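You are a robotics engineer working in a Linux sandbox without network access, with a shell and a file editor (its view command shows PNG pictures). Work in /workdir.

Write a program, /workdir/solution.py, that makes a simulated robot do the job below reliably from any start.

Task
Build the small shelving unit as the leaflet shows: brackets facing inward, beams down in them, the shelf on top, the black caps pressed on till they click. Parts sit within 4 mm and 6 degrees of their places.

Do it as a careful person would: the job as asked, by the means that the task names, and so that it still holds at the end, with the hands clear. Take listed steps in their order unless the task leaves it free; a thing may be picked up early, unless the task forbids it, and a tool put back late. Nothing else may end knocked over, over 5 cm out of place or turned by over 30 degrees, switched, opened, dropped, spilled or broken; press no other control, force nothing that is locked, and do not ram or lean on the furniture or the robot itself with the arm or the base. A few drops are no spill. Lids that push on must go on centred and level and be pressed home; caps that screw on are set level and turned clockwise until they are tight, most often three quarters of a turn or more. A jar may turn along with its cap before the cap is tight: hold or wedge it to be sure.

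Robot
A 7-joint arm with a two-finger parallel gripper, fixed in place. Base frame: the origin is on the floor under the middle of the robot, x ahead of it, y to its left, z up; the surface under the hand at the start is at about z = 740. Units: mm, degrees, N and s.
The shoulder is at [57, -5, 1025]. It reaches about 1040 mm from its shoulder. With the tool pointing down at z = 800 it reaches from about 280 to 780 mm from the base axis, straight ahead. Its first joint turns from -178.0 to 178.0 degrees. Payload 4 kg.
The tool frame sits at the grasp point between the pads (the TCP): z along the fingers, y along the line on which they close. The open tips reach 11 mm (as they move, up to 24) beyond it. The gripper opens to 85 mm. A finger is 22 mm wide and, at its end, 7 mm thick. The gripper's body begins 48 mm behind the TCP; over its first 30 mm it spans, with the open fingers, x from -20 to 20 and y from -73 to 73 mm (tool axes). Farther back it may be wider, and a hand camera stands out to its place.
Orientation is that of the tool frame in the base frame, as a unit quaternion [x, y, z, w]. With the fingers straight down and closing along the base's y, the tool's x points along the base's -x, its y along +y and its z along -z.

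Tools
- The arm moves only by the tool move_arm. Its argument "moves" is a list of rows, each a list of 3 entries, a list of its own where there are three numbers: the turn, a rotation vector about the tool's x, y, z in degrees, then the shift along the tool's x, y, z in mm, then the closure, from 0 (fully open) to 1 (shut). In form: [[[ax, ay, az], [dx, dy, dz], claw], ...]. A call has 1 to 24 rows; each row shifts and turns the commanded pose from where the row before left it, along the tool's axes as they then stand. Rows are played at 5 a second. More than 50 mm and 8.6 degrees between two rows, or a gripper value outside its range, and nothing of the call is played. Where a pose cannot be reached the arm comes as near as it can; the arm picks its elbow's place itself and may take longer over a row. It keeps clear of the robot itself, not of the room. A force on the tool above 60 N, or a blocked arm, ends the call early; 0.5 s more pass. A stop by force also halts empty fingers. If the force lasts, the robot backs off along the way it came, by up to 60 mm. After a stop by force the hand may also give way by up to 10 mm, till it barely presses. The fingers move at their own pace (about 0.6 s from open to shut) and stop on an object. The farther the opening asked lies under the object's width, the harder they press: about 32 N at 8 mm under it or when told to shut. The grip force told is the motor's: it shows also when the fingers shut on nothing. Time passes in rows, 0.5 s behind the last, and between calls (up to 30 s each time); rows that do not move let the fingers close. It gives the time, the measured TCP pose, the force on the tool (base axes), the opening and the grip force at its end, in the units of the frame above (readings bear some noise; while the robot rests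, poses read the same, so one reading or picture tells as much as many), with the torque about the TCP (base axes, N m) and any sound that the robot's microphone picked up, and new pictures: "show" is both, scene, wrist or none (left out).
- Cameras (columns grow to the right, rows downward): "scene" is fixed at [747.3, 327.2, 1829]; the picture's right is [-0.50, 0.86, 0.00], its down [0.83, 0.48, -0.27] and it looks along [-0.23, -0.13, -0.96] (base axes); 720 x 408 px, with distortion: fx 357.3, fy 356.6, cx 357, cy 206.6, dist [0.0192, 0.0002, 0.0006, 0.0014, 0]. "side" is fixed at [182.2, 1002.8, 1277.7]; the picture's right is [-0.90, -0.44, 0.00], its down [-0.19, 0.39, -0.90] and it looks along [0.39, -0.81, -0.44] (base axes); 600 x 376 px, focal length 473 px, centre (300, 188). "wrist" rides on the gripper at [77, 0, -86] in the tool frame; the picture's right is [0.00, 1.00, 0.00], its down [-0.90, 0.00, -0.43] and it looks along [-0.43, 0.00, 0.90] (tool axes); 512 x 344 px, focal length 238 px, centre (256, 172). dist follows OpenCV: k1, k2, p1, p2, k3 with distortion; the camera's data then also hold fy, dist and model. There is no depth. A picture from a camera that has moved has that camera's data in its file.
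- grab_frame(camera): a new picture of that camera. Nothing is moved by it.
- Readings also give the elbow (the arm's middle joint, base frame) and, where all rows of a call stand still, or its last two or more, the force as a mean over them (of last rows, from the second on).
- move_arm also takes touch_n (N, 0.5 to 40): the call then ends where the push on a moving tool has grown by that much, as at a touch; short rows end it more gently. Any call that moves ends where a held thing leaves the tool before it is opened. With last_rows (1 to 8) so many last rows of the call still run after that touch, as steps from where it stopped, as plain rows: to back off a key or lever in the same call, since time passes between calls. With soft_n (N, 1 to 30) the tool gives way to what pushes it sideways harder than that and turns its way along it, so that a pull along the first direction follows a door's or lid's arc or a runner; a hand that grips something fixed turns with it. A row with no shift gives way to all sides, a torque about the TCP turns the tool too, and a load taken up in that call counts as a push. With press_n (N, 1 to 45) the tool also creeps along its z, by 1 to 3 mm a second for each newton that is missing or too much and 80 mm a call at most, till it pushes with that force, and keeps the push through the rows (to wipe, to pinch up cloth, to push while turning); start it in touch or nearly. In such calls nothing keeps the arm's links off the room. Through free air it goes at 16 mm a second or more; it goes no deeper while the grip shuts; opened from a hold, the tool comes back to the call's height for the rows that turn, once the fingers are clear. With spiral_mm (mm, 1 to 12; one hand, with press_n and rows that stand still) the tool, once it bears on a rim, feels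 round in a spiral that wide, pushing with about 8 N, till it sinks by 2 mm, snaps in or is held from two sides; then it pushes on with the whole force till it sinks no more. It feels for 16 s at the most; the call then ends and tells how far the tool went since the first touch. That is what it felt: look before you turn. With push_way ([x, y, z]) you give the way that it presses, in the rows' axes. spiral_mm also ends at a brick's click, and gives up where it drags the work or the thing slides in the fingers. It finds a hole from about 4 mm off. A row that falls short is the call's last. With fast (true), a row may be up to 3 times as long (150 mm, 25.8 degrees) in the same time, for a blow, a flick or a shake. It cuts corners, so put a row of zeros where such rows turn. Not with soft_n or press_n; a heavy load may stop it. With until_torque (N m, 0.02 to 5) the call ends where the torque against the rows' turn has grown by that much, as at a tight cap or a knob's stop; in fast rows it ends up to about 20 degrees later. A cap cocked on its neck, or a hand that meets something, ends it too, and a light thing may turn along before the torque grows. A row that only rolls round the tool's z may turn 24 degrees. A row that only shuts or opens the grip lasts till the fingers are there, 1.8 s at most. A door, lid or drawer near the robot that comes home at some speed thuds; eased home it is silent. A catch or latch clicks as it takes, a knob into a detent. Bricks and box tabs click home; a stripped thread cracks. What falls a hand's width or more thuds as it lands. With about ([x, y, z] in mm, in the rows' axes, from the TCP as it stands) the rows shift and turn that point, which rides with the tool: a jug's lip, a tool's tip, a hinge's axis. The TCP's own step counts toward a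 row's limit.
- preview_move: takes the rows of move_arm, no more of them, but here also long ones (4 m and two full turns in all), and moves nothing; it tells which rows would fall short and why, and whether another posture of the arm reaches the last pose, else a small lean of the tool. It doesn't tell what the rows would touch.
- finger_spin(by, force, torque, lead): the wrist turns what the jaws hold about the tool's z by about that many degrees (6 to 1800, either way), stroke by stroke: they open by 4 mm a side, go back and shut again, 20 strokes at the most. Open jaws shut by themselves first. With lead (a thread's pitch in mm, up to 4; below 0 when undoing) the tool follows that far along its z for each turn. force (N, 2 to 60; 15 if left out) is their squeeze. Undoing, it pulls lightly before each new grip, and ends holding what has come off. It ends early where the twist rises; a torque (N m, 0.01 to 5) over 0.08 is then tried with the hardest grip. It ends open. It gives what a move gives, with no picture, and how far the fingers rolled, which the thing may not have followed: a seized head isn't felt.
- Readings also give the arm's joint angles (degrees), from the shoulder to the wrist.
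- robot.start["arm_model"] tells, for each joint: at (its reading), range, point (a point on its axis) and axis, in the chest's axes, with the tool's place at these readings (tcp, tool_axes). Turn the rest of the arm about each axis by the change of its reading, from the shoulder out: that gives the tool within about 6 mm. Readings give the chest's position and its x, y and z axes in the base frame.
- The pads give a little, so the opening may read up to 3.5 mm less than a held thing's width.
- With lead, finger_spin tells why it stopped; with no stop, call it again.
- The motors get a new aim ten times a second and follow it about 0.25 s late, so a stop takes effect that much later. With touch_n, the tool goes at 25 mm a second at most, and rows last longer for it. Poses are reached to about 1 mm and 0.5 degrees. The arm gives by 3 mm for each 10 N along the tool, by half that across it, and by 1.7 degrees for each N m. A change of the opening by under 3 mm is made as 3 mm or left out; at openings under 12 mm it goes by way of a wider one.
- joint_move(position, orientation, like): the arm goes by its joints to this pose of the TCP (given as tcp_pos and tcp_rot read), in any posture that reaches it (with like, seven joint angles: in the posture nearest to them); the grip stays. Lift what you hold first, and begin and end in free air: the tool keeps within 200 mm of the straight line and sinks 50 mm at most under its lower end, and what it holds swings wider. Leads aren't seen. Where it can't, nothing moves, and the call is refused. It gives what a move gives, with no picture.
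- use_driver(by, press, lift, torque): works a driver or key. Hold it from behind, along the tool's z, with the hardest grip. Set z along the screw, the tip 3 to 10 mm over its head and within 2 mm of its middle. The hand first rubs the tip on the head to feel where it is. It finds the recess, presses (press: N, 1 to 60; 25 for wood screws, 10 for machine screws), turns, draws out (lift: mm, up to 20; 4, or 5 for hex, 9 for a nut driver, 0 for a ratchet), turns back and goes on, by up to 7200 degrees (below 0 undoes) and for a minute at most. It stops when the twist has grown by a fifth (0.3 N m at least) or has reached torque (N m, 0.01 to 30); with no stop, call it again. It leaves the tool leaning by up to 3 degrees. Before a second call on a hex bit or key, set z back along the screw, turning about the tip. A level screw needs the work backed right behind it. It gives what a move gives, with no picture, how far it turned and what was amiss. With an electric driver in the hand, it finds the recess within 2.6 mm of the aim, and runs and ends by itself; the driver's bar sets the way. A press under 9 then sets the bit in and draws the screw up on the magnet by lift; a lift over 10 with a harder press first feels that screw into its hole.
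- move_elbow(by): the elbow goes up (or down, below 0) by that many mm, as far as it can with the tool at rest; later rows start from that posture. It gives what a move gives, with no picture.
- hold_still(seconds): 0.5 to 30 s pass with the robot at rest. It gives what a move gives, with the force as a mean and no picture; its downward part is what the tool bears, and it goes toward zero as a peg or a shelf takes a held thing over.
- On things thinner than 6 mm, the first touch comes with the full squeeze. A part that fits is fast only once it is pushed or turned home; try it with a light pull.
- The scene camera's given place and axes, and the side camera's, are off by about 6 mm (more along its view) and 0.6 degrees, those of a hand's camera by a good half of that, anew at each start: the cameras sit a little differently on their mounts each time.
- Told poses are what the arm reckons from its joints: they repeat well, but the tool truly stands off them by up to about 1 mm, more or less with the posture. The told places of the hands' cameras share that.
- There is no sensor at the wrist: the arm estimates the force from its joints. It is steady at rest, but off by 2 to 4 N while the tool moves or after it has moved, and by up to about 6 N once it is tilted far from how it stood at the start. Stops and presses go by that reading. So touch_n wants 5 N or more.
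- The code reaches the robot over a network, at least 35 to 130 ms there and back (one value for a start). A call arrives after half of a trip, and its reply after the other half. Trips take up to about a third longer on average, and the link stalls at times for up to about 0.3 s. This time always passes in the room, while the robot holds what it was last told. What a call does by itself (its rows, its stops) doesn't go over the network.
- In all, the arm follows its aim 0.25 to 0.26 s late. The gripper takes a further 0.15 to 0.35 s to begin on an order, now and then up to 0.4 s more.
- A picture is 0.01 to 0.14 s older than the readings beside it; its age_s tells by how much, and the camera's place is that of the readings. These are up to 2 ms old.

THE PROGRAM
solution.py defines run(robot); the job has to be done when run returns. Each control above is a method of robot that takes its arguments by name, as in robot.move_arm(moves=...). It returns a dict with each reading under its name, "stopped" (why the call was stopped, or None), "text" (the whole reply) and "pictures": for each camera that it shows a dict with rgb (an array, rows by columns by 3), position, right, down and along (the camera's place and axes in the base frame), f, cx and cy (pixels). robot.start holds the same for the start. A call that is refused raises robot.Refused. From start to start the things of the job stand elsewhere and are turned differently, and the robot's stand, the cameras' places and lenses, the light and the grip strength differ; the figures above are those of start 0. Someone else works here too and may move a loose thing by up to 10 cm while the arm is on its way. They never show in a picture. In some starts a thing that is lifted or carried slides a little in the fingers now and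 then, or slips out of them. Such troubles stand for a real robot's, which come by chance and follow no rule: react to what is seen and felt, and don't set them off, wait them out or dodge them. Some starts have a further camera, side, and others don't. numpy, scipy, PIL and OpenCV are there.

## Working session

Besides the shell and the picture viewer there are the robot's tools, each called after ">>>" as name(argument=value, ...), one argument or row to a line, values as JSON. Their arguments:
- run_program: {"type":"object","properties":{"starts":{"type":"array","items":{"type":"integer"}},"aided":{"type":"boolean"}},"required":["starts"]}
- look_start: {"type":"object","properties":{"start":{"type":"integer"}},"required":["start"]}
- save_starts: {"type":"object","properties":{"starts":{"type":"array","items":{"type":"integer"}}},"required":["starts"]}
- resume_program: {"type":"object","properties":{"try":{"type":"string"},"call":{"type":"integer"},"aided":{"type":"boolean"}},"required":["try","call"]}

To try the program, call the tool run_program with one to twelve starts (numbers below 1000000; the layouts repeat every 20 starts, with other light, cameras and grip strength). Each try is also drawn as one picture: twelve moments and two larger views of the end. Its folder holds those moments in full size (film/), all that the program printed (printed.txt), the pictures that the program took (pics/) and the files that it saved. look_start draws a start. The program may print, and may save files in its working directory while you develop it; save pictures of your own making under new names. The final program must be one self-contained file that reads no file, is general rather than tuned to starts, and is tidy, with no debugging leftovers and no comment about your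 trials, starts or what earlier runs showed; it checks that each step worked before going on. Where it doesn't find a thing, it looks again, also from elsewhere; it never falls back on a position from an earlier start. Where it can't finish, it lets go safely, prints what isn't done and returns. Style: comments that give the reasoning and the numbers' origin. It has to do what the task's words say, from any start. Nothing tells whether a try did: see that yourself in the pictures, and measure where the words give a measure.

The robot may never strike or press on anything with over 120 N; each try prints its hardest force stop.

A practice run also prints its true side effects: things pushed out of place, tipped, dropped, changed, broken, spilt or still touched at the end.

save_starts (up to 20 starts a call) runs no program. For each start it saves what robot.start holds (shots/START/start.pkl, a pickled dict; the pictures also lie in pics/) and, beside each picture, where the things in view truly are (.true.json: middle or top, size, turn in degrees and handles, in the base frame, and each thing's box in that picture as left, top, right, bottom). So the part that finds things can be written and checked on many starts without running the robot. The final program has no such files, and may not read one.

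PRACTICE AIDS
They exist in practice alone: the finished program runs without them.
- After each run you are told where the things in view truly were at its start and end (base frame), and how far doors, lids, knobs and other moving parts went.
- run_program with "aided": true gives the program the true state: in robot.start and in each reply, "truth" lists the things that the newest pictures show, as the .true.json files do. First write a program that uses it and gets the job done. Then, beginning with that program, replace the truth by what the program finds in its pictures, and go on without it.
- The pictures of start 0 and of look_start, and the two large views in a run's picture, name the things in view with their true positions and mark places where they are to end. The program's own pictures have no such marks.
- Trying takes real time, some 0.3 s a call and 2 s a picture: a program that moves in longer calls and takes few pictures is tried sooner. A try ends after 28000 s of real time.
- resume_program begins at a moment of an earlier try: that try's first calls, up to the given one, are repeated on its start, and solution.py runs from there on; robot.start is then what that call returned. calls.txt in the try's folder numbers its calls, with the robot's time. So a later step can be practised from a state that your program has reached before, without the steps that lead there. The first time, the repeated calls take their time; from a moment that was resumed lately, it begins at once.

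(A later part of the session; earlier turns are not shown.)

```bash
cd /workdir; cat src/30_sight* src/40_pilot*
```

```text
# ---------------------------------------------------------------- pictures

def camera_pose(picture):
    axes = np.array([picture['right'], picture['down'], picture['along']]).T
    return pose(picture['position'], Rotation.from_matrix(axes).as_matrix())


def sample(image, places):
    """The image's values at an array of (column, row) places with two leading dimensions."""
    places = np.ascontiguousarray(places, np.float32)
    return cv2.remap(image, places, None, cv2.INTER_LINEAR, borderMode=cv2.BORDER_REPLICATE)


def ramp(values, low, high):
    return np.clip((values - low) / (high - low), 0, 1).astype(np.float32)


def stroke(angle, half=9):
    """A straight line as a structuring element."""
    end = np.round(half * spin(angle * Z)[:2, 0]).astype(int)
    return cv2.line(np.zeros((2 * half + 1,) * 2, np.uint8), (half - end).tolist(), (half + end).tolist(), 1)


class Camera:
    """The wrist camera.  Its told mount is off by some mm; `error` holds that, once it is calibrated."""

    def __init__(self, picture, tool):
        self.told_mount = inverse(tool) @ camera_pose(picture)
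        self.error = np.eye(4)
        self.wood, self.gains = np.zeros(3, np.float32), np.ones(3, np.float32)  # set by balance_colours
        self.focal = picture['f']
        self.centre = np.array([picture['cx'], picture['cy']]) - .5
        self.size = np.array(picture['rgb'].shape[1::-1])
        columns, rows = np.meshgrid(*(np.arange(n) for n in self.size))
        self.rays = self.ray(np.stack([columns, rows], -1))

    @property
    def mount(self):
        return self.told_mount @ self.error

    def ray(self, pixels):
        flat = (np.asarray(pixels) - self.centre) / self.focal
        return np.concatenate([flat, np.ones_like(flat[..., :1])], -1)

    def project(self, points):
        """Pixels of points in the camera's frame; those behind the camera land far outside the picture."""
        return points[..., :2] / np.maximum(points[..., 2:], 1) * self.focal + self.centre

    def open_sight(self, width):
        """Mask of the pixels that the hand leaves free at this opening."""
        covered = np.ones(self.size[::-1], np.uint8)
        covered[1:-1, 1:-1] = 0
        for hull in hand_hulls(width):
            pixels = self.project(apply(inverse(self.mount), hull))
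            cv2.fillConvexPoly(covered, cv2.convexHull(np.round(pixels).astype(np.int32)), 1)
        return cv2.dilate(covered, np.ones((5, 5), np.uint8)) == 0

    def free(self, sight, pixels):
        pixels = np.clip(np.round(pixels), 0, self.size - 1).astype(int)
        return sight[pixels[..., 1], pixels[..., 0]]


class View:
    """A picture of the wrist camera."""

    def __init__(self, camera, picture, width):
        self.camera, self.width, self.rgb = camera, width, picture['rgb']
        # The camera's axes are told with one more digit than the tool's, so the tool's pose is taken from them.
        self.tool = camera_pose(picture) @ inverse(camera.told_mount)
        self.smooth = cv2.GaussianBlur(self.rgb.astype(np.float32), (0, 0), .7)
        self.slopes = [cv2.Sobel(self.smooth, cv2.CV_32F, dx, 1 - dx, scale=1 / 8) for dx in (1, 0)]
        # Most of a picture is plain, so its median slope is the grain; an edge has to stand out from that.
        self.faint = 2 + 3 * np.median(np.linalg.norm(self.slopes[0], axis=2))
        self.sight = camera.open_sight(width)

    @property
    def eye(self):
        return self.tool @ self.camera.mount

    def pixels(self, points):
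        return self.camera.project(apply(inverse(self.eye), points))

    def colours(self):
        """Logarithms of red over green, of blue over green and of the brightness, measured from the board's."""
        red, green, blue = cv2.split(np.log(self.smooth + 4))
        return (cv2.merge([red - green, blue - green, (red + green + blue) / 3]) - self.camera.wood) * self.camera.gains

    def tints(self):
        """How much each pixel looks like each kind of part, from 0 to 1.  The limits lie between the values
        measured for (redness, blueness, brightness): long beam (.45, -.3, -.2), short beam (-.5, .8, -.4),
        cap (-.2, .3, -.9), shelf and base (-.28, .36, .3), post (-.18, .28, any), table (-.23, .27, .05)."""
        redness, blueness, brightness = cv2.split(self.colours())
        orange, blue = ramp(redness, .08, .25), ramp(blueness - redness, .72, .95)
        # Exposure and shade vary, so darkness is measured from the median of 130 px around.
        coarse = np.where(self.sight, brightness, np.median(brightness[self.sight]))[::4, ::4]
        around = cv2.medianBlur(np.clip(coarse * 60 + 128, 0, 255).astype(np.uint8), 33).astype(np.float32)
        darkness = (cv2.resize(around, brightness.shape[::-1]) - 128) / 60 - brightness
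        black = ramp(.6 * np.clip(blueness, 0, .3) + darkness, .35, .8) * (1 - orange) * (1 - blue)
        steel = ramp(blueness - redness, .52, .59) * (1 - blue) * (1 - black)
        # A post is as grey as the table, but covered in slots: spots darker than both ends of any line across them.
        fine = np.log(cv2.GaussianBlur(self.rgb.astype(np.float32).mean(2), (0, 0), .6) + 4)
        spots = np.min([cv2.morphologyEx(fine, cv2.MORPH_BLACKHAT, stroke(angle)) for angle in range(0, 180, 15)], 0)
        grain = np.percentile(spots, 75)
        slots = ramp(spots, .04 + 2 * grain, .1 + 3 * grain) * ramp(blueness - redness, .15, .3) * (1 - blue)
        slotted = cv2.morphologyEx(cv2.dilate(slots, np.ones((5, 5))), cv2.MORPH_CLOSE, np.ones((13, 13)))
        return {'orange': orange, 'blue': blue, 'black': black, 'steel': steel, 'slotted': slotted}

    def render(self, solids):
        """For each pixel, the depth of the nearest box and its number (-1 where there is none)."""
        eye = self.eye
        depth, owner = np.full(self.sight.shape, np.inf, np.float32), np.full(self.sight.shape, -1)
        for n, (axes, middle, half) in enumerate(zip(solids.axes, solids.middles, solids.halves)):
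            pixels = self.pixels(middle + corners([-half, half]) @ axes.T)
            low, high = (np.clip(end, 0, self.camera.size).astype(int) for end in (pixels.min(0), pixels.max(0) + 2))
            window = np.s_[low[1]:high[1], low[0]:high[0]]
            entry = solids.entry(n, eye[:3, 3], self.camera.rays[window] @ eye[:3, :3].T)
            owner[window][entry < depth[window]] = n
            depth[window] = np.minimum(depth[window], entry)
        return depth, owner


def balance_colours(base, views):
    """Takes the camera's colour cast, its saturation and the strength of the light from the wood around the
    base and from the base's plate, which is made to read .62 in blueness less redness."""
    def colour(xs, ys):
        points = apply(base.pose, [(x, y, 0) for x in xs for y in ys])
        return np.median(np.concatenate([sample(view.colours(), view.pixels(points)[None])[0] for view in views]), 0)

    wood, plate = colour((-110, -95, 95, 110), range(-140, 141, 20)), colour((-40, 0, 40), range(-80, 81, 20))
    gain = .62 / max((plate - wood) @ [-1, 1, 0], .3)
    views[0].camera.wood, views[0].camera.gains = wood, np.float32([gain, gain, 1])


def find_board(pictures, middle=(500, 50), span=800, cell=5):
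    """The board's rough pose and how well it matched: it is the warm-coloured oblong around the cold base."""
    grid = np.arange(-span, span + 1., cell)
    points = np.stack(np.broadcast_arrays(grid[:, None] + middle[0], grid + middle[1], TABLE_HEIGHT + 9), -1)
    total, count = np.zeros(points.shape[:2]), np.zeros(points.shape[:2])
    for picture in pictures:
        local = apply(inverse(camera_pose(picture)), points.reshape(-1, 3)).reshape(points.shape)
        flat = local[..., :2] / np.maximum(local[..., 2:], 1)
        radial = 1 + picture.get('dist', [0])[0] * (flat ** 2).sum(-1, keepdims=True)
        pixels = flat * radial * picture['f'] + [picture['cx'] - .5, picture['cy'] - .5]
        colour = np.log(sample(picture['rgb'], pixels) + 20.)
        seen = ((pixels > 0) & (pixels < picture['rgb'].shape[1::-1])).all(-1) & (np.abs(flat) < 1.5).all(-1)
        if seen.any():
            warmth = colour[..., 0] - colour[..., 2]
            total += seen * np.clip(warmth - np.percentile(warmth[seen], 30), 0, .5)
            count += seen
    warmth = (total / np.maximum(count, 1)).astype(np.float32)
    half = 470 // cell
    offsets = np.stack(np.meshgrid(*[np.arange(-half, half + 1.) * cell] * 2, indexing='ij'), -1)
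    best = (-1, None)
    for yaw in np.arange(-45, 45.1, 1.5):
        x, y = np.moveaxis(offsets @ spin(yaw * Z)[:2, :2], -1, 0)
        wood = (abs(x) < 140) & (abs(y) < 400) & ~((abs(x) < 78) & (abs(y) < 126))
        cold = (abs(x) < 180) & (abs(y) < 440) & ~wood
        wood &= ~((x > -25) & (x < 125) & (y > 165) & (y < 375))  # the shelf's rack may be full or empty
        pattern = (wood / wood.sum() - cold / cold.sum()).astype(np.float32)
        _, match, _, (j, i) = cv2.minMaxLoc(cv2.filter2D(warmth, -1, pattern, borderType=cv2.BORDER_CONSTANT))
        best = max(best, (match, turned(yaw * Z, points[i, j])), key=lambda entry: entry[0])
    return best[1], best[0]


# ---------------------------------------------------------------- fitting edges

class Edges:
    """The edges of a thing that a view should show, each with the likeliest edge found near it in the picture."""

    def __init__(self, view, thing, reach, others=None):
        shape, eye, camera = thing.shape, view.eye, view.camera
        to_camera = inverse(eye) @ thing.pose
        heights = np.einsum('nkj,nj->nk', shape.normals, inverse(to_camera)[:3, 3] - shape.points)
        facing = heights > 0
        # Of a chamfer's two edges, the outline is the one on the face that is seen more edge-on.
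        blend = np.where(facing.all(1, keepdims=True), .5, abs(heights) > abs(heights[:, ::-1]))
        local = apply(to_camera, shape.points - np.einsum('nk,nkj->nj', blend * shape.bevels[:, None], shape.normals))
        pixels = camera.project(local)
        shown = np.flatnonzero(facing.any(1) & (local[:, 2] > 30) & camera.free(view.sight, pixels))
        for solids in (Solids([thing]) if len(shape.boxes) > 1 else None, others):
            if solids:
                shown = shown[~solids.hide(eye[:3, 3], apply(thing.pose, shape.points[shown]))]
        self.count = len(shown)
        self.points, self.local, pixels = shape.points[shown], local[shown], pixels[shown]
        self.outline = ~facing[shown].all(1)
        along = camera.project(self.local + shape.tangents[shown] @ to_camera[:3, :3].T) - pixels
        outward = camera.project(self.local + shape.normals[shown].sum(1) @ to_camera[:3, :3].T) - pixels
        across = unit(along)[:, ::-1] * [1, -1]
        across *= np.where((across * outward).sum(1, keepdims=True) < 0, -1, 1)
        # How far each edge moves across itself in the picture, in pixels, for a mm in the camera's frame.
        self.pull = np.c_[across, -(across * self.local[:, :2]).sum(1) / self.local[:, 2]] \
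            * camera.focal / self.local[:, 2:]
        own_pull = self.pull @ to_camera[:3, :3]
        self.jacobian = np.c_[own_pull, np.radians(np.cross(self.points, own_pull))]
        # Edges seen nearly end-on crowd their points together; inner edges are often too faint to see.
        self.worth = np.minimum(1, np.linalg.norm(along, axis=1) * self.local[:, 2] / camera.focal) \
            * np.where(self.outline, 1, .4)
        self.offset, self.strength = self._search(view, thing.tint, pixels, across, reach)

    def _search(self, view, tint, pixels, across, reach):
        if not self.count:
            return np.zeros(0), np.zeros(0)
        steps = np.arange(-math.ceil(reach) - 1., math.ceil(reach) + 2)
        places = pixels[:, None] + across[:, None] * steps[:, None]
        right, down = (sample(slope, places) for slope in view.slopes)
        a, b = across[:, None, :1], across[:, None, 1:]
        slope = np.linalg.norm(right * a + down * b, axis=2)
        clean = np.maximum(slope - .7 * np.linalg.norm(right * b - down * a, axis=2), 0)
        strength = clean ** 2 / (clean ** 2 + view.faint ** 2)
        if tint in ('orange', 'blue', 'black'):  # on the outline, the thing's colour or its shaded side has to end
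            inside, outside = (np.maximum(sample(view.tints[tint], at), .6 * sample(view.tints['black'], at))
                               for at in (places - 2.5 * across[:, None], places + 2.5 * across[:, None]))
            strength *= np.where(self.outline[:, None], ramp(inside - outside, -.05, .5), inside * outside)
        peak = (slope[:, 1:-1] > slope[:, :-2]) & (slope[:, 1:-1] >= slope[:, 2:])
        strength = strength[:, 1:-1] * peak * view.camera.free(view.sight, places[:, 1:-1])
        best = np.argmax(strength * slope[:, 1:-1] ** .5 * np.exp(-(steps[1:-1] / reach) ** 2), axis=1)
        rows = np.arange(self.count)
        before, at, after = (slope[rows, best + n] for n in range(3))
        between = np.clip((before - after) / np.minimum(2 * (before - 2 * at + after), -1e-6), -.5, .5)
        return steps[best + 1] + between, strength[rows, best]

    def weights(self, residuals, reach):
        """Weights for least squares.  Neighbouring points err alike, so each counts as if it erred by 1.5 px."""
        return self.worth * self.strength / (1 + (residuals / max(.7, reach / 3)) ** 2) ** 2 / 1.5 ** 2

    def support(self):
        """(Worth of the edge points that the picture bears out, worth of all)."""
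        return (self.worth * self.strength * np.exp(-.5 * (self.offset / 1.2) ** 2)).sum(), self.worth.sum()


def trust(sigmas, frame=np.eye(4)):
    """Information matrix of a prior whose sigmas (mm, degrees) hold in `frame`, given in the thing's own frame."""
    axes, place = frame[:3, :3].T, frame[:3, 3]
    carry = np.block([[axes, np.radians(axes @ np.cross(np.eye(3), place).T)], [np.zeros((3, 3)), axes]])
    return carry.T @ np.diag(1 / np.square(sigmas)) @ carry


LOOSE = trust([20, 20, 20, 30, 30, 30])
FINE, WIDE = (4, 2.5, 2), (9, 6, 4, 2.5, 2)  # reaches of the edge search in pixels, round by round


def support(thing, views, others=None):
    """The share of a thing's edges that the views bear out; 0 if they show hardly any."""
    found, total = np.sum([Edges(view, thing, 2, others).support() for view in views], axis=0)
    return found / max(total, 15)


def fit(thing, views, others=None, prior=LOOSE, reaches=WIDE, resting=False):
    """The thing moved so that its edges lie on those in the views, and their support there.
    A resting thing is kept out of the others: the shadow at its foot would draw it into the ground."""
    fitted = thing
    for reach in reaches:
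        found = [Edges(view, fitted, reach, others) for view in views]
        gone, step = difference(thing.pose, fitted.pose), np.zeros(6)
        lifts, depths = np.zeros((0, 6)), np.zeros(0)
        if resting:
            numbers, ways, depths = others.contacts(apply(fitted.pose, thing.shape.skin), 4.)
            ways = ways @ fitted.pose[:3, :3]
            lifts = np.c_[ways, np.radians(np.cross(thing.shape.skin[numbers], ways))]
        for _ in range(4):
            sunk = depths > lifts @ step - .05
            matrix = prior + 10 * lifts[sunk].T @ lifts[sunk]
            vector = -prior @ gone + 10 * lifts[sunk].T @ depths[sunk]
            for edges in found:
                weighted = edges.jacobian.T * edges.weights(edges.offset - edges.jacobian @ step, reach)
                matrix += weighted @ edges.jacobian
                vector += weighted @ edges.offset
            step = np.linalg.solve(matrix, vector)
        fitted = fitted.at(fitted.pose @ twist(step))
    return fitted, support(fitted, views, others)


def calibrate(base, views, others):
    """Fits the base's pose and the error of the camera's mount together, from views of the base all round."""
    camera = views[0].camera
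    level = turned(heading(base.pose[:3, 0]) * Z, np.r_[base.pose[:2, 3], TABLE_HEIGHT + BOARD_THICKNESS])
    # The base lies level on a table of about the told height; the mount is true to some 4 mm (more along
    # the view) and 0.4 degrees.
    prior = np.diag(1 / np.square([30, 30, .4, .03, .03, 10, 4, 4, 8, .4, .4, .4]))
    for reach in (9, 7, 5, 4, 3, 2, 2):
        found = [Edges(view, base, reach, others) for view in views]
        gone, step = np.r_[difference(level, base.pose), difference(np.eye(4), camera.error)], np.zeros(12)
        for _ in range(4):
            matrix, vector = prior.copy(), -prior @ gone
            for edges in found:
                jacobian = np.c_[edges.jacobian, -edges.pull, -np.radians(np.cross(edges.local, edges.pull))]
                weighted = jacobian.T * edges.weights(edges.offset - jacobian @ step, reach)
                matrix += weighted @ jacobian
                vector += weighted @ edges.offset
            step = np.linalg.solve(matrix, vector)
        base, camera.error = base.at(base.pose @ twist(step[:6])), camera.error @ twist(step[6:])
    for view in views:
        view.sight = camera.open_sight(view.width)
    return base, support(base, views, others)


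# ---------------------------------------------------------------- the bench and the ways over it

class Bench:
    """What is known to be on the table."""

    def __init__(self, board_pose):
        self.lay_out(board_pose)

    def lay_out(self, board_pose):
        """Starts over with the kit as it is delivered: nothing built, and posts to be expected in their holders."""
        self.base, self.board = Thing('base', BASE, board_pose, 'steel'), Thing('board', BOARD, board_pose)
        self.table, self.keep_out = Thing('table', TABLE, board_pose), Thing('wall', KEEP_OUT, board_pose)
        self.loose = [PARTS['post'].at(board_pose @ turned(-90 * Z, (x, y, POST_LENGTH / 2))) for x, y in HOLDERS]
        self.built = {}  # by their place

    def forget(self, part):
        self.loose = [other for other in self.loose if other is not part]
        self.built = {place: other for place, other in self.built.items() if other is not part}

    def furniture(self):
        return [self.table, self.board, Thing('fixtures', FIXTURES, self.board.pose, 'black'), self.base]

    def things(self, *without):
        return [thing for thing in self.furniture() + list(self.built.values()) + self.loose if thing not in without]

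    def solids(self, *without):
        return Solids(self.things(*without))

    def obstacles(self, *without):
        return Solids(self.things(*without) + [self.keep_out])


class NoWay(Trouble):
    """No way to a pose was found, and the arm has not moved."""


def dense(path):
    """A path as a stack of poses, close enough together for nothing to slip through between them."""
    return np.array(path[:1] + [step for start, end in zip(path, path[1:]) for step in line(start, end, 12, 4)])


class Pilot:
    """Takes the hand, with what it holds, from one pose in free air to another, and to viewpoints."""

    BERTH = 18.  # kept from all things on the way: room for errors of some mm and for a part that slides
    SWING_BERTH = 60.  # a move by the joints may sink 50 mm under the way that is expected

    def __init__(self, robot, bench):
        self.robot, self.bench = robot, bench
        self.arm, self.kinematics = Arm(robot), Kinematics(robot.start)
        self.camera = Camera(robot.start['pictures']['wrist'], self.arm.pose)
        self.held = None  # the part in the hand, with its pose in the tool frame

    def clearance(self, tools, obstacles, enough=BERTH, opening=0.):
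        centres, radii = hand_balls(max(self.arm.width, FULL_OPENING * (1 - self.arm.closure), opening))
        if self.held:
            points = apply(self.held.pose, np.r_[self.held.shape.corners, self.held.shape.skin[::5]])
            centres, radii = np.r_[centres, points], np.r_[radii, np.zeros(len(points))]
        return obstacles.clearance(apply(tools, centres), radii, enough)

    def _rise(self, tool, height):
        """The way up to a height; where reach runs out, it bends toward the robot."""
        lifts = np.linspace(0, height - tool[2, 3], 1 + max(0, math.ceil((height - tool[2, 3]) / 40)))
        return [tool] + [self.kinematics.within_reach(shifted(tool, lift * Z)) for lift in lifts[1:]]

    def _best_posture(self, path):
        """(Least joint margin along a path, joint angles at its start), for the best place of the elbow."""
        options = []
        for swivel in (0, -20, 20, -40, 40):
            joints = self.kinematics.postures(path[0][None], swivel)[0]
            options.append((min(self.kinematics.track(joints, path)[1], 20) - abs(swivel) / 12, joints))
        return max(options, key=lambda option: option[0])

    def go(self, goal, then=()):
        """Goes to the goal by the lowest free way, arriving in a posture that allows the poses that follow."""
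        arm, obstacles, start = self.arm, self.bench.obstacles(), self.arm.aim
        onward = [step for first, second in zip([goal, *then], then) for step in line(first, second)]
        berth = self.clearance(np.array([start, goal]), obstacles).min() - 2
        # The present posture is kept if it is nearly as good as the best one.
        wanted = np.clip(self._best_posture([goal] + onward)[0] - 3, 0, 10)
        wanted = min(wanted, self.kinematics.margin(arm.joints) - 1)
        heights = [0] + list(np.arange(max(start[2, 3], goal[2, 3]), TABLE_HEIGHT + 480, 30))
        ways = [(self._rise(start, height), self._rise(goal, height)[::-1]) for height in heights]
        ways = [(up, down) for up, down in ways
                if min(self.clearance(dense(part), obstacles).min() for part in (up, down)) > berth]
        for up, down in ways:
            if self.clearance(dense([up[-1], down[0]]), obstacles).min() > berth:
                path = up[1:] + line(up[-1], down[0]) + down[1:]
                last, margin = self.kinematics.track(arm.joints, path + onward)
                if margin > wanted and abs(last[2]) < 50:  # the elbow drifts aside on straight ways; it is to stay up
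                    arm.follow(path)
                    return
                break
        for up, down in ways:
            first, (margin, last) = self.kinematics.track(arm.joints, up)[0], self._best_posture(down + onward)
            swept = np.array([self.kinematics.forward(joints)[0] for joints in np.linspace(first, last, 30)])
            if margin > -1 and self.clearance(swept, obstacles, self.SWING_BERTH).min() >= self.SWING_BERTH:
                arm.follow(up[1:])
                arm.swing(down[0], last)
                arm.follow(down[1:])
                return
        raise NoWay('no free way')

    def picture(self):
        self.arm.rest()  # the picture is older than its pose, so the arm must have settled
        return View(self.camera, self.robot.grab_frame(camera='wrist')['pictures']['wrist'], self.arm.width)

    def look(self, points, distance, earlier=(), without=(), floor=0., yaws=range(-150, 151, 30), facing=Z):
        """A picture of these points from about that far and from the side they are `facing`, where most of them
        show and no earlier view stood.  The hand stays over `floor`; `without` holds the things looked at."""
        camera, middle = self.camera, points.mean(0)
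        # The middle goes where the picture is free of the fingers: 37 px over its centre.
        sight_line = camera.mount[:3, :3] @ unit(camera.ray(camera.centre - [0, 37]))
        options = list(itertools.product(yaws, (-15, 0, 15, 30, 45), (1, 1.25, 1.6, 2)))
        axes = np.array([tool_axes(heading(middle) + yaw, tilt) for yaw, tilt, _ in options])
        scales, directions = np.array(options)[:, 2], axes @ sight_line
        eyes = middle - directions * distance * scales[:, None]
        tools = np.array([pose(eye - turn @ camera.mount[:3, 3], turn) for eye, turn in zip(eyes, axes)])
        usable = (self.kinematics.ease(tools) > 8) & (tools[:, 2, 3] > floor) \
            & (self.clearance(tools, self.bench.obstacles(), 30., FULL_OPENING) >= 30)
        novelty = .05 + ramp(-directions @ facing, .2, .75)
        for view in earlier:  # views 35 degrees apart tell depth well enough
            angles = np.degrees(np.arccos(np.clip(directions @ unit(middle - view.eye[:3, 3]), -1, 1)))
            novelty *= .15 + .85 * ramp(angles, 0, 35)
        solids, sight, scores = self.bench.solids(*without), camera.open_sight(FULL_OPENING), np.zeros(len(tools))
        for n in np.flatnonzero(usable):
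            shown = camera.free(sight, camera.project(apply(inverse(tools[n] @ camera.mount), points)))
            shown &= ~solids.hide(eyes[n], points)
            way, turn = apart(self.arm.aim, tools[n])
            scores[n] = shown.mean() * novelty[n] / scales[n] / (1 + way / 3000 + turn / 900)
        for n in np.argsort(-scores)[:6]:
            if scores[n] > 0:
                try:
                    self.go(tools[n])
                    self.arm.set_opening(FULL_OPENING)
                    return self.picture()
                except NoWay:
                    pass
        raise Trouble('no viewpoint')
```

```bash
cd /workdir; cat src/50_search* src/60_plan*
```

```text
# ---------------------------------------------------------------- finding the parts

CELL = 4.


def tinted_cells(part, views, bench):
    """Places over the table that have the part's tint in most views which show them, and are no known thing."""
    grid = bench.table.pose @ pose([-230, -560, -5], CELL * np.eye(3))
    columns, rows = np.meshgrid(np.arange(133, dtype=np.float32), np.arange(280, dtype=np.float32))
    votes, counts = np.zeros((2, 51, *rows.shape), np.float32)
    solids = bench.obstacles()
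    # Small things and the leaflet show all sorts of colours, so only large, plain faces count as background.
    plain = np.array([half[:2].min() > 50 and thing.tint != part.tint and thing is not bench.keep_out
                      for thing, half in zip(solids.owners, solids.halves)] + [False])
    for view in views:
        camera, evidence = view.camera, view.tints[part.tint]
        if part.name == 'cap':  # a dark patch of over 45 px is a shadow
            evidence = cv2.morphologyEx(evidence, cv2.MORPH_TOPHAT, np.ones((45, 45)))
        depth, owner = view.render(solids)
        background = cv2.erode((plain[owner] & view.sight).astype(np.uint8), np.ones((3, 3)))
        maps = cv2.merge([evidence, background * np.minimum(depth, 1e4)])
        lens = np.c_[np.diag([camera.focal, camera.focal, 1])[:, :2], np.r_[camera.centre, 1]]
        projection = (lens @ (inverse(view.eye) @ grid)[:3]).astype(np.float32)
        for layer in range(len(votes)):
            plane = np.c_[projection[:, :2], projection[:, 3] + layer * projection[:, 2]]
            seen = cv2.warpPerspective(maps, plane, rows.shape[::-1], flags=cv2.WARP_INVERSE_MAP | cv2.INTER_NEAREST)
            distance = plane[2, 0] * columns + plane[2, 1] * rows + plane[2, 2]
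            shown = (distance > 0) & (distance < seen[..., 1])
            votes[layer] += seen[..., 0] * shown
            counts[layer] += shown
    # The .8 keeps out what only one view shows, which tells nothing about depth.
    cells = apply(grid, np.argwhere(votes / (counts + .8) > .56)[:, ::-1])
    if part.name in ('cap', 'shelf') and len(cells):  # these stay close to what they lie on
        cells = cells[solids.clearance(cells[:, None], 0.) < 22]
    return cells


def densest_bar(cells, length, radius):
    """Middle and direction of the bar of this size that holds the most cells, and which cells those are."""
    def inside(middle, direction):
        along = (cells - middle) @ direction
        return (abs(along) < length / 2 + CELL) & (((cells - middle) ** 2).sum(1) - along ** 2 < radius ** 2)

    ends = cells[np.random.default_rng(0).integers(len(cells), size=(3000, 2))]
    ends = ends[np.linalg.norm(ends[:, 0] - ends[:, 1], axis=1) < length][:150]
    members = max((inside(pair.mean(0), unit(pair[0] - pair[1])) for pair in ends), key=np.sum)
    for _ in range(4):
        middle = cells[members].mean(0)
        direction = np.linalg.svd(cells[members] - middle, full_matrices=False)[2][0]
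        members = inside(middle, direction)
    return middle, direction, members


def frame_along(direction):
    """Axes with x along the direction and y level."""
    side = unit(np.cross(Z, direction) + 1e-6 * Y)
    return np.c_[direction, side, np.cross(direction, side)]


def guesses(name, middle, direction):
    """Poses from which to start fitting a part that lies about there, its longest side about that way."""
    along = pose(middle, frame_along(direction))
    if name == 'cap':  # flat, tipped or on its side
        return [turned(yaw * Z, middle) @ turned(tip * X) @ turned(twirl * Z)
                for tip, yaws, twirls in ((0, (0, 30, 60), (0,)), (32, range(0, 360, 45), (0, 30, 60)),
                                          (90, range(0, 180, 30), (0,)))
                for yaw in yaws for twirl in twirls]
    if name == 'shelf':
        return [turned((heading(direction) + yaw) * Z, middle) for yaw in range(0, 180, 10)]
    if name == 'post':
        return [along @ turned(end * Y) @ turned(roll * Z) for end in (-90, 90) for roll in range(0, 360, 30)]
    return [along @ turned(roll * X, (0, side, 0)) for roll in (0, 90, -25, 25) for side in (-7, 0, 7)]


def landed(part, start, others):
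    """The pose raised or lowered till the part touches what is under it.  It is taken 3 mm smaller
    all round, so that it does not catch on an edge that it merely lies next to."""
    points = apply(start, part.shape.skin)
    points -= 3 * np.sign(part.shape.skin) @ start[:3, :3].T * [1, 1, 0]
    sink = others.fall(points + 10 * Z) - 10
    return shifted(start, -sink * Z) if sink < 30 else start


def levelled(at):
    """The pose turned the shortest way till one of its axes is upright, and the angle of that turn."""
    axis = np.argmax(abs(at[2, :3]))
    face = np.sign(at[2, axis]) * at[:3, axis]
    return pose(at[:3, 3], spin(unit(np.cross(face, Z)) * lean(face)) @ at[:3, :3]), lean(face)


def tint_share(part, views, others):
    """How much of what the views show of the part has its tint."""
    points = apply(part.pose, part.shape.boxes[0].mean(0) + .6 * (part.shape.points - part.shape.boxes[0].mean(0)))
    values = [np.zeros(1)]
    for view in views:
        pixels = view.pixels(points)
        shown = view.camera.free(view.sight, pixels) & ~others.hide(view.eye[:3, 3], points)
        values.append(sample(view.tints[part.tint], pixels[None])[0][shown])
    return np.concatenate(values).mean()


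def best_fit(part, starts, views, others):
    """The best of the fits from these poses, and its score: its support, if it rests on something in its tint."""
    def scored(start, prior, reaches):
        fitted, share = fit(part.at(start), views, others, prior, reaches, resting=True)
        depths = others.contacts(apply(fitted.pose, part.shape.skin), 5.)[2]
        rests = share > .25 and len(depths) > 0 and depths.max() < 2
        return fitted, share * float(ramp(tint_share(fitted, views, others), .15, .45)) if rests else 0

    def attempt(start, reaches):
        free, score = scored(start, LOOSE, reaches)
        flat, tilt = levelled(free.pose)
        if tilt > 15 or score < .3:
            return free, score * .87
        # Lying flat is far likelier than nearly so, which is worth an eighth of the score.
        stays_flat = trust([20, 20, .1, .03, .03, 30], pose(axes=flat[:3, :3].T))
        return best([scored(landed(part, flat, others), stays_flat, FINE), (free, score * .87)])

    def best(entries):
        return max(entries, key=lambda entry: entry[1])

    found = best([attempt(landed(part, start, others), reaches) for start in starts for reaches in (FINE, WIDE)])
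    # A part fits nearly as well when slid along its long edges, so that is tried till it no longer helps.
    slides = [axis * share * size for axis, size in zip((X, Y, Z), np.diff(part.shape.boxes[0], axis=0)[0])
              if size > 100 for share in (-.14, -.06, .06, .14)]
    for _ in range(3):
        earlier, found = found, best([found] + [attempt(found[0].pose @ pose(slide), WIDE) for slide in slides])
        if found[1] < earlier[1] + .02:
            break
    return found


def find_parts(name, count, views, bench):
    """Adds up to `count` parts of this kind that the views show to the bench's loose parts."""
    part = PARTS[name]
    cells = tinted_cells(part, views, bench)
    sizes = np.sort(np.diff(part.shape.boxes[0], axis=0)[0])
    for _ in range(count + 4):
        if not count or len(cells) < 20:
            break
        middle, direction, members = densest_bar(cells, sizes[2], max(sizes[1] / 2 + CELL, 13))
        solids = bench.solids()
        showing = [view for view in views if view.camera.free(view.sight, view.pixels(middle))
                   and not solids.hide(view.eye[:3, 3], middle[None])[0]] or views
        nearest = sorted(showing, key=lambda view: np.linalg.norm(view.eye[:3, 3] - middle))[:4]
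        found, share = best_fit(part, guesses(name, middle, direction), nearest, solids)
        if share > .4:
            bench.loose.append(found)
            members |= Solids([found]).clearance(cells[:, None], 0.) < 10
            count -= 1
        cells = cells[~members]


# ---------------------------------------------------------------- planning how to hold a part

def unit_places():
    """Where the parts belong, in the base's frame and in the leaflet's order: {(kind, number): pose}."""
    post_top = PLATE_THICKNESS + POST_LENGTH
    beam_floor = PLATE_THICKNESS + BRACKET_FLOOR
    places = {}
    for n, (x, y) in enumerate(CORNERS):  # the brackets' bisector, 45 degrees in a post's frame, points inward
        places['post', n] = turned((heading([-x, -y]) - 45) * Z, (x * SOCKET_X, y * SOCKET_Y, post_top - POST_LENGTH / 2))
    for n, side in enumerate((1, -1)):
        places['long beam', n] = turned(90 * Z, (side * SOCKET_X, 0, beam_floor + BEAM_HEIGHT / 2))
    for n, side in enumerate((1, -1)):
        places['short beam', n] = pose((0, side * SOCKET_Y, beam_floor + BEAM_HEIGHT / 2))
    places['shelf', 0] = pose((0, 0, beam_floor + BEAM_HEIGHT))
    for n, (x, y) in enumerate(CORNERS):  # a cap is half as deep as it is high
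        places['cap', n] = pose((x * SOCKET_X, y * SOCKET_Y, post_top))
    return places


PLACES = unit_places()
_HALF_TURNS = [turned(180 * axis) for axis in (0 * X, X, Y, Z)]
# The turns that leave a part as it was.
SYMMETRIES = {'post': [np.eye(4)], 'long beam': _HALF_TURNS, 'short beam': _HALF_TURNS, 'shelf': _HALF_TURNS[::3],
              'cap': [turned(yaw * Z) for yaw in range(0, 360, 90)]}
# The sides that a part can be set down with on top, by how many quarter turns it then still needs.
# A flat beam goes by way of standing on end, since fingers cannot get under it to roll it.
_BEAM_SIDES = [[Z, -Z], [X, -X], [Y, -Y]]
SIDES_UP = {'post': [[Z]], 'long beam': _BEAM_SIDES, 'short beam': _BEAM_SIDES, 'shelf': [[Z]],
            'cap': [[Z], [X, -X, Y, -Y], [-Z]]}
# How far over its place a part first meets the unit: the socket's rim, or the posts' tops.
_OVER_BRACKET = POST_LENGTH - BRACKET_FLOOR
ENTRIES = {'post': SOCKET_TOP - PLATE_THICKNESS, 'long beam': _OVER_BRACKET, 'short beam': _OVER_BRACKET,
           'shelf': _OVER_BRACKET - BEAM_HEIGHT + 5, 'cap': CAP_HEIGHT / 2}
HOVER = 20.  # over the entry or the ground, for the last look
APPROACH = 55.  # along the fingers, before a grip and after letting go
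LIFT = 40.
ELBOW_ROOM = Shape([block(0, 0, 105, 153, 0, 180)], 200)  # the finished unit, and 30 mm more for the hand


class Grips:
    """Ways to hold a part across one axis of one of its boxes: tool poses in the part's frame, and their costs.
    The fingertips reach `depths` past an anchor, from all round in steps of 15 degrees."""

    def __init__(self, name, axis, anchors, depths, sideways=(0,), box=0):
        part = PARTS[name]
        low, high = part.shape.boxes[box]
        self.width = (high - low) @ axis
        tip = tip_reach(self.width)
        across = np.c_[np.cross(axis, np.roll(axis, 1)), axis, np.roll(axis, 1)]
        poses = np.array([pose(anchor, across @ spin(angle * Y) @ spin(flip * Z)) @ pose((side, 0, depth - tip))
                          for anchor, depth, side, angle, flip
                          in itertools.product(anchors, depths, sideways, range(0, 360, 15), (0, 180))])
        pad = apply(poses, [(x, 0, tip - back) for x in range(-10, 11, 2) for back in np.arange(.5, 37)])
        touching = ((pad > low) & (pad < high)).all(2)
        areas = 2. * touching.sum(1)
        centres, radii = hand_balls(self.width + 7)
        clear = np.min([Solids([part]).clearance(apply(poses @ pose(-back * Z), centres), radii)
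                        for back in (0, 15, 30)], axis=0)
        keep = (areas >= 40) & (clear > 3)
        self.poses, self.areas = poses[keep], areas[keep]
        self.middles = (pad * touching[..., None]).sum(1)[keep] / touching.sum(1)[keep, None]
        # The end of a part that reaches over 80 mm toward the camera is out of the picture.
        overhang = ((part.shape.corners - self.poses[:, None, :3, 3]) * self.poses[:, None, :3, 0]).sum(2).max(1)
        self.costs = 400 / np.minimum(self.areas, 400) + np.maximum(overhang - 80, 0) / 15

    def levers(self, axes):
        """The level distance from the grip to the part's middle, for the part (or a stack) turned so."""
        return np.linalg.norm((self.middles @ np.swapaxes(axes, -1, -2))[..., :2], axis=-1)


@functools.cache
def grips_of(name):
    if name == 'post':
        return [Grips(name, axis, [z * Z for z in (70, 62, 54, 0, -15, -35)], (10, 5, 0)) for axis in (X, Y)]
    if name == 'shelf':
        return [Grips(name, Y, [(x, 0, 17) for x in (-15, 0, 15)], (9, 5), box=1)]
    if name == 'cap':
        return [Grips(name, axis, [0 * X], (10, 8, 5.5, 3, 0, -3), (-5, 0, 5)) for axis in (X, Y)]
    anchors = [x * X for x in ((0, -21, 21, -42, 42, -65, 65) if name == 'long beam' else (0, -14, 14, -32, 32))]
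    # On a flat beam, the fingertips' lower corner is to stay 1.2 mm over the ground at any lean.
    # If it lies against the board, only the 3 mm that stand over that can be had.
    depths = [(4.8 - 11 * math.sin(angle)) / math.cos(angle) for angle in np.radians([0, 15, 30, 45, 60])]
    return [Grips(name, Y, anchors, (8, 4, 0, -4)), Grips(name, Z, anchors, depths + [-3.1])]


Move = collections.namedtuple('Move', 'cost grip width opening release target place')


class Planner:
    """Finds the next move for a part: to a place in the unit, or else to a spot from which that is easier."""

    # (how much wider than the part the fingers open, room beside them, cost)
    OPENINGS = ((22, 4, 0), (14, 3, .4), (8, 1.5, 1.5))

    def __init__(self, bench, kinematics):
        self.bench, self.kinematics = bench, kinematics
        self.failed = []  # tool poses at which a grip came to nothing

    def _reach_cost(self, tools, lift):
        """Leaning is the worse the more; so is coming close to a joint's limit at or over these poses."""
        ease = np.min([self.kinematics.ease(at) for at in (tools, tools @ pose(-APPROACH * Z), shifted(tools, lift * Z))], 0)
        return np.where(ease > 5, (lean(-tools[:, :3, 2]) / 35) ** 2 + np.maximum(16 - ease, 0) / 6, np.inf)

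    def _room(self, tools, width, lift, obstacles):
        """The opening with which the fingers can come and go at each pose, and its cost."""
        def free(ways, opening, margin):
            # Raising the hand by the margin asks for that much room beside the fingers, and none under them.
            centres, radii = hand_balls(opening)
            return obstacles.clearance(apply(shifted(np.array(ways), margin * Z), centres), radii, 5.).min(0) >= margin

        openings, costs = np.zeros(len(tools)), np.full(len(tools), np.inf)
        left = np.flatnonzero(free([shifted(tools, height * Z) for height in np.linspace(0, lift, 4)], width, 1.5))
        for extra, margin, cost in self.OPENINGS:
            if len(left):
                fits = free([tools[left] @ pose(-back * Z) for back in np.linspace(0, APPROACH, 4)], width + extra, margin)
                openings[left[fits]], costs[left[fits]] = width + extra, cost
                left = left[~fits]
        return openings, costs + .8 * ~free([shifted(tools, -2 * Z)], width, .01)

    def _picks(self, part, grips, obstacles):
        """The grips that can be had where the part lies: (their numbers, openings, costs)."""
        tools = part.pose @ grips.poses
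        numbers = np.flatnonzero(lean(-tools[:, :3, 2]) < 63)
        if not len(numbers):
            return numbers, np.zeros(0), np.zeros(0)
        tools = tools[numbers]
        openings, costs = self._room(tools, grips.width, LIFT, obstacles)
        costs += self._reach_cost(tools, LIFT) / 2 + (grips.costs + grips.levers(part.pose[:3, :3]) / 30)[numbers]
        for tool in self.failed:
            costs += 2 * (abs(tools - tool).max(2)[:, :3].max(1) < 6) * (abs(tools - tool)[:, :3, :3].max((1, 2)) < .3)
        best = np.argsort(costs)[:min(np.isfinite(costs).sum(), 120)]
        return numbers[best], openings[best], costs[best]

    def moves(self, part, targets, lift, steepest, obstacles):
        """Moves of a part to targets, given as (pose, cost, place or None); the cheapest come first."""
        moves = []
        poses, target_costs = np.array([target[0] for target in targets]), np.array([target[1] for target in targets])
        for grips in grips_of(part.name) if targets else ():
            numbers, openings, costs = self._picks(part, grips, obstacles)
            tools = poses[:, None] @ grips.poses[numbers]
            # A grip on a mere edge will do only for lifting the part aside as it lies.
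            gentle = (poses[:, 2, :3] @ part.pose[2, :3] > .75) & [target[2] is None for target in targets]
            t, g = np.nonzero((lean(-tools[..., :3, 2]) < steepest) & (gentle[:, None] | (grips.areas[numbers] > 100)))
            if not len(t):
                continue
            totals = costs[g] + target_costs[t] + grips.levers(poses[:, :3, :3])[t, numbers[g]] / 30 \
                + self._reach_cost(tools[t, g], lift)
            order = np.argsort(totals)[:np.isfinite(totals).sum()]
            found = len(moves)
            for first in range(0, min(len(order), 1200), 100):
                batch = order[first:first + 100]
                releases, extras = self._room(tools[t[batch], g[batch]], grips.width, lift, obstacles)
                moves += [Move(totals[n] + extra, grips.poses[numbers[g[n]]], grips.width, openings[g[n]], release,
                               poses[t[n]], targets[t[n]][2])
                          for n, release, extra in zip(batch, releases, extras) if np.isfinite(extra)]
                if len(moves) > found + 20:
                    break
        return sorted(moves, key=lambda move: move.cost)

    def spots(self, part, sides_up):
        """Targets for setting a part down, flat on the board or the table, with room around and well within reach."""
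        bench = self.bench
        things = Solids(bench.things(part)[2:] + [bench.keep_out, Thing('unit', ELBOW_ROOM, bench.base.pose)])
        grid = np.array([(x, y, 0) for x in range(-115, 270, 23) for y in range(-480, 481, 30)], float)
        places = apply(bench.board.pose, grid)
        room = things.clearance(places[:, None] + 15 * Z, 0., 110.)
        costs = (110 - room) / 40 + (abs(np.linalg.norm(places[:, :2], axis=1) - 540) / 130) ** 2 \
            + np.linalg.norm(places - part.pose[:3, 3], axis=1) / 500
        turns = [spin(yaw * Z) @ frame_along(up)[:, [1, 2, 0]].T for up in sides_up for yaw in range(0, 360, 30)]
        outlines = np.array([np.r_[part.shape.corners, part.shape.skin[::7]] @ turn.T for turn in turns])
        targets, taken = [], []
        for n in np.argsort(costs):
            if len(taken) == 8 or room[n] < 28:
                break
            if any(np.linalg.norm(grid[n] - other) < 60 for other in taken):
                continue
            beyond = (abs(outlines[..., :2] + grid[n, :2]) - BOARD.boxes[0, 1, :2]).max(2)
            on_board = beyond.max(1) < -6
            on_table = beyond.min(1) > 28
            middles = grid[n] + np.outer(np.where(on_board, 0, -BOARD_THICKNESS) - outlines[..., 2].min(1), Z)
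            clear = things.clearance(apply(bench.board.pose, outlines + middles[:, None]), 0.) > 14
            usable = np.flatnonzero((on_board | on_table) & clear)
            targets += [(bench.board.pose @ pose(middles[k], turns[k]), costs[n], None) for k in usable]
            taken += [grid[n]] * (len(usable) > 0)
        return targets

    def _to_unit(self, part, steepest, obstacles):
        targets = [(self.bench.base.pose @ at @ symmetry, .3 * place[1], place) for place, at in PLACES.items()
                   if place[0] == part.name and place not in self.bench.built for symmetry in SYMMETRIES[part.name]]
        return self.moves(part, targets, ENTRIES[part.name] + HOVER, steepest, obstacles)

    def plan(self, part, afresh=False):
        """The next move.  With `afresh` the part is first set down, for a better grip than the last one."""
        obstacles = self.bench.obstacles(part)
        # The tilt of a tipped cap is seen to some 5 degrees only, and it shifts as the fingers close.
        unsure = afresh or (part.name == 'cap' and lean(part.pose[:3, 2]) > 5)
        direct = self._to_unit(part, 33, obstacles)
        if direct and not unsure:
            return direct[0]
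        levels = [self.spots(part, sides) for sides in SIDES_UP[part.name]]
        for level, targets in enumerate(levels):
            tried = []
            for move in self.moves(part, targets, HOVER, 78, obstacles):
                if len(tried) < 8 and not any(move.target is other or (move.target == other).all() for other in tried):
                    tried.append(move.target)
                    resting = part.at(move.target)
                    if self.moves(resting, levels[level - 1], HOVER, 78, obstacles) if level \
                            else self._to_unit(resting, 33, obstacles):
                        return move
        direct = direct or self._to_unit(part, 63, obstacles)
        if direct:
            return direct[0]
        raise Trouble(f'no grip on the {part.name} can be reached')

    def shut_in(self, part):
        """Whether the steps before a part's own would make it much harder to take from where it lies."""
        def cheapest(obstacles):
            return min(self._picks(part, grips, obstacles)[2].min(initial=99) for grips in grips_of(part.name))

        earlier = list(itertools.takewhile(lambda name: name != part.name, PARTS))
        things = [thing for thing in self.bench.things(part) if thing.name not in earlier] + [self.bench.keep_out]
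        unit_then = [PARTS[name].at(self.bench.base.pose @ at) for (name, _), at in PLACES.items() if name in earlier]
        return cheapest(Solids(things + unit_then)) > cheapest(Solids(things)) + 1.5

    def still_free(self, target, held, width):
        """Whether the closed fingers have room when the part is brought to its target as it is now held."""
        centres, radii = hand_balls(width)
        return self.bench.obstacles().clearance(apply(target @ inverse(held.pose), centres), radii) > -1

    def parking(self, held, width, origin):
        """A move that sets down the part as it is held: on a free spot, or else where it came from."""
        targets = [target for sides in SIDES_UP[held.name] for target in self.spots(held.at(origin), sides)]
        poses = np.array([origin] + [target[0] for target in targets])
        tools = poses @ inverse(held.pose)
        releases, costs = self._room(tools, width, HOVER, self.bench.obstacles())
        costs += self._reach_cost(tools, HOVER) + ([10] + [target[1] for target in targets])
        n = np.argmin(costs)
        return Move(costs[n], inverse(held.pose), width, width, max(releases[n], width + 8), poses[n], None)
```

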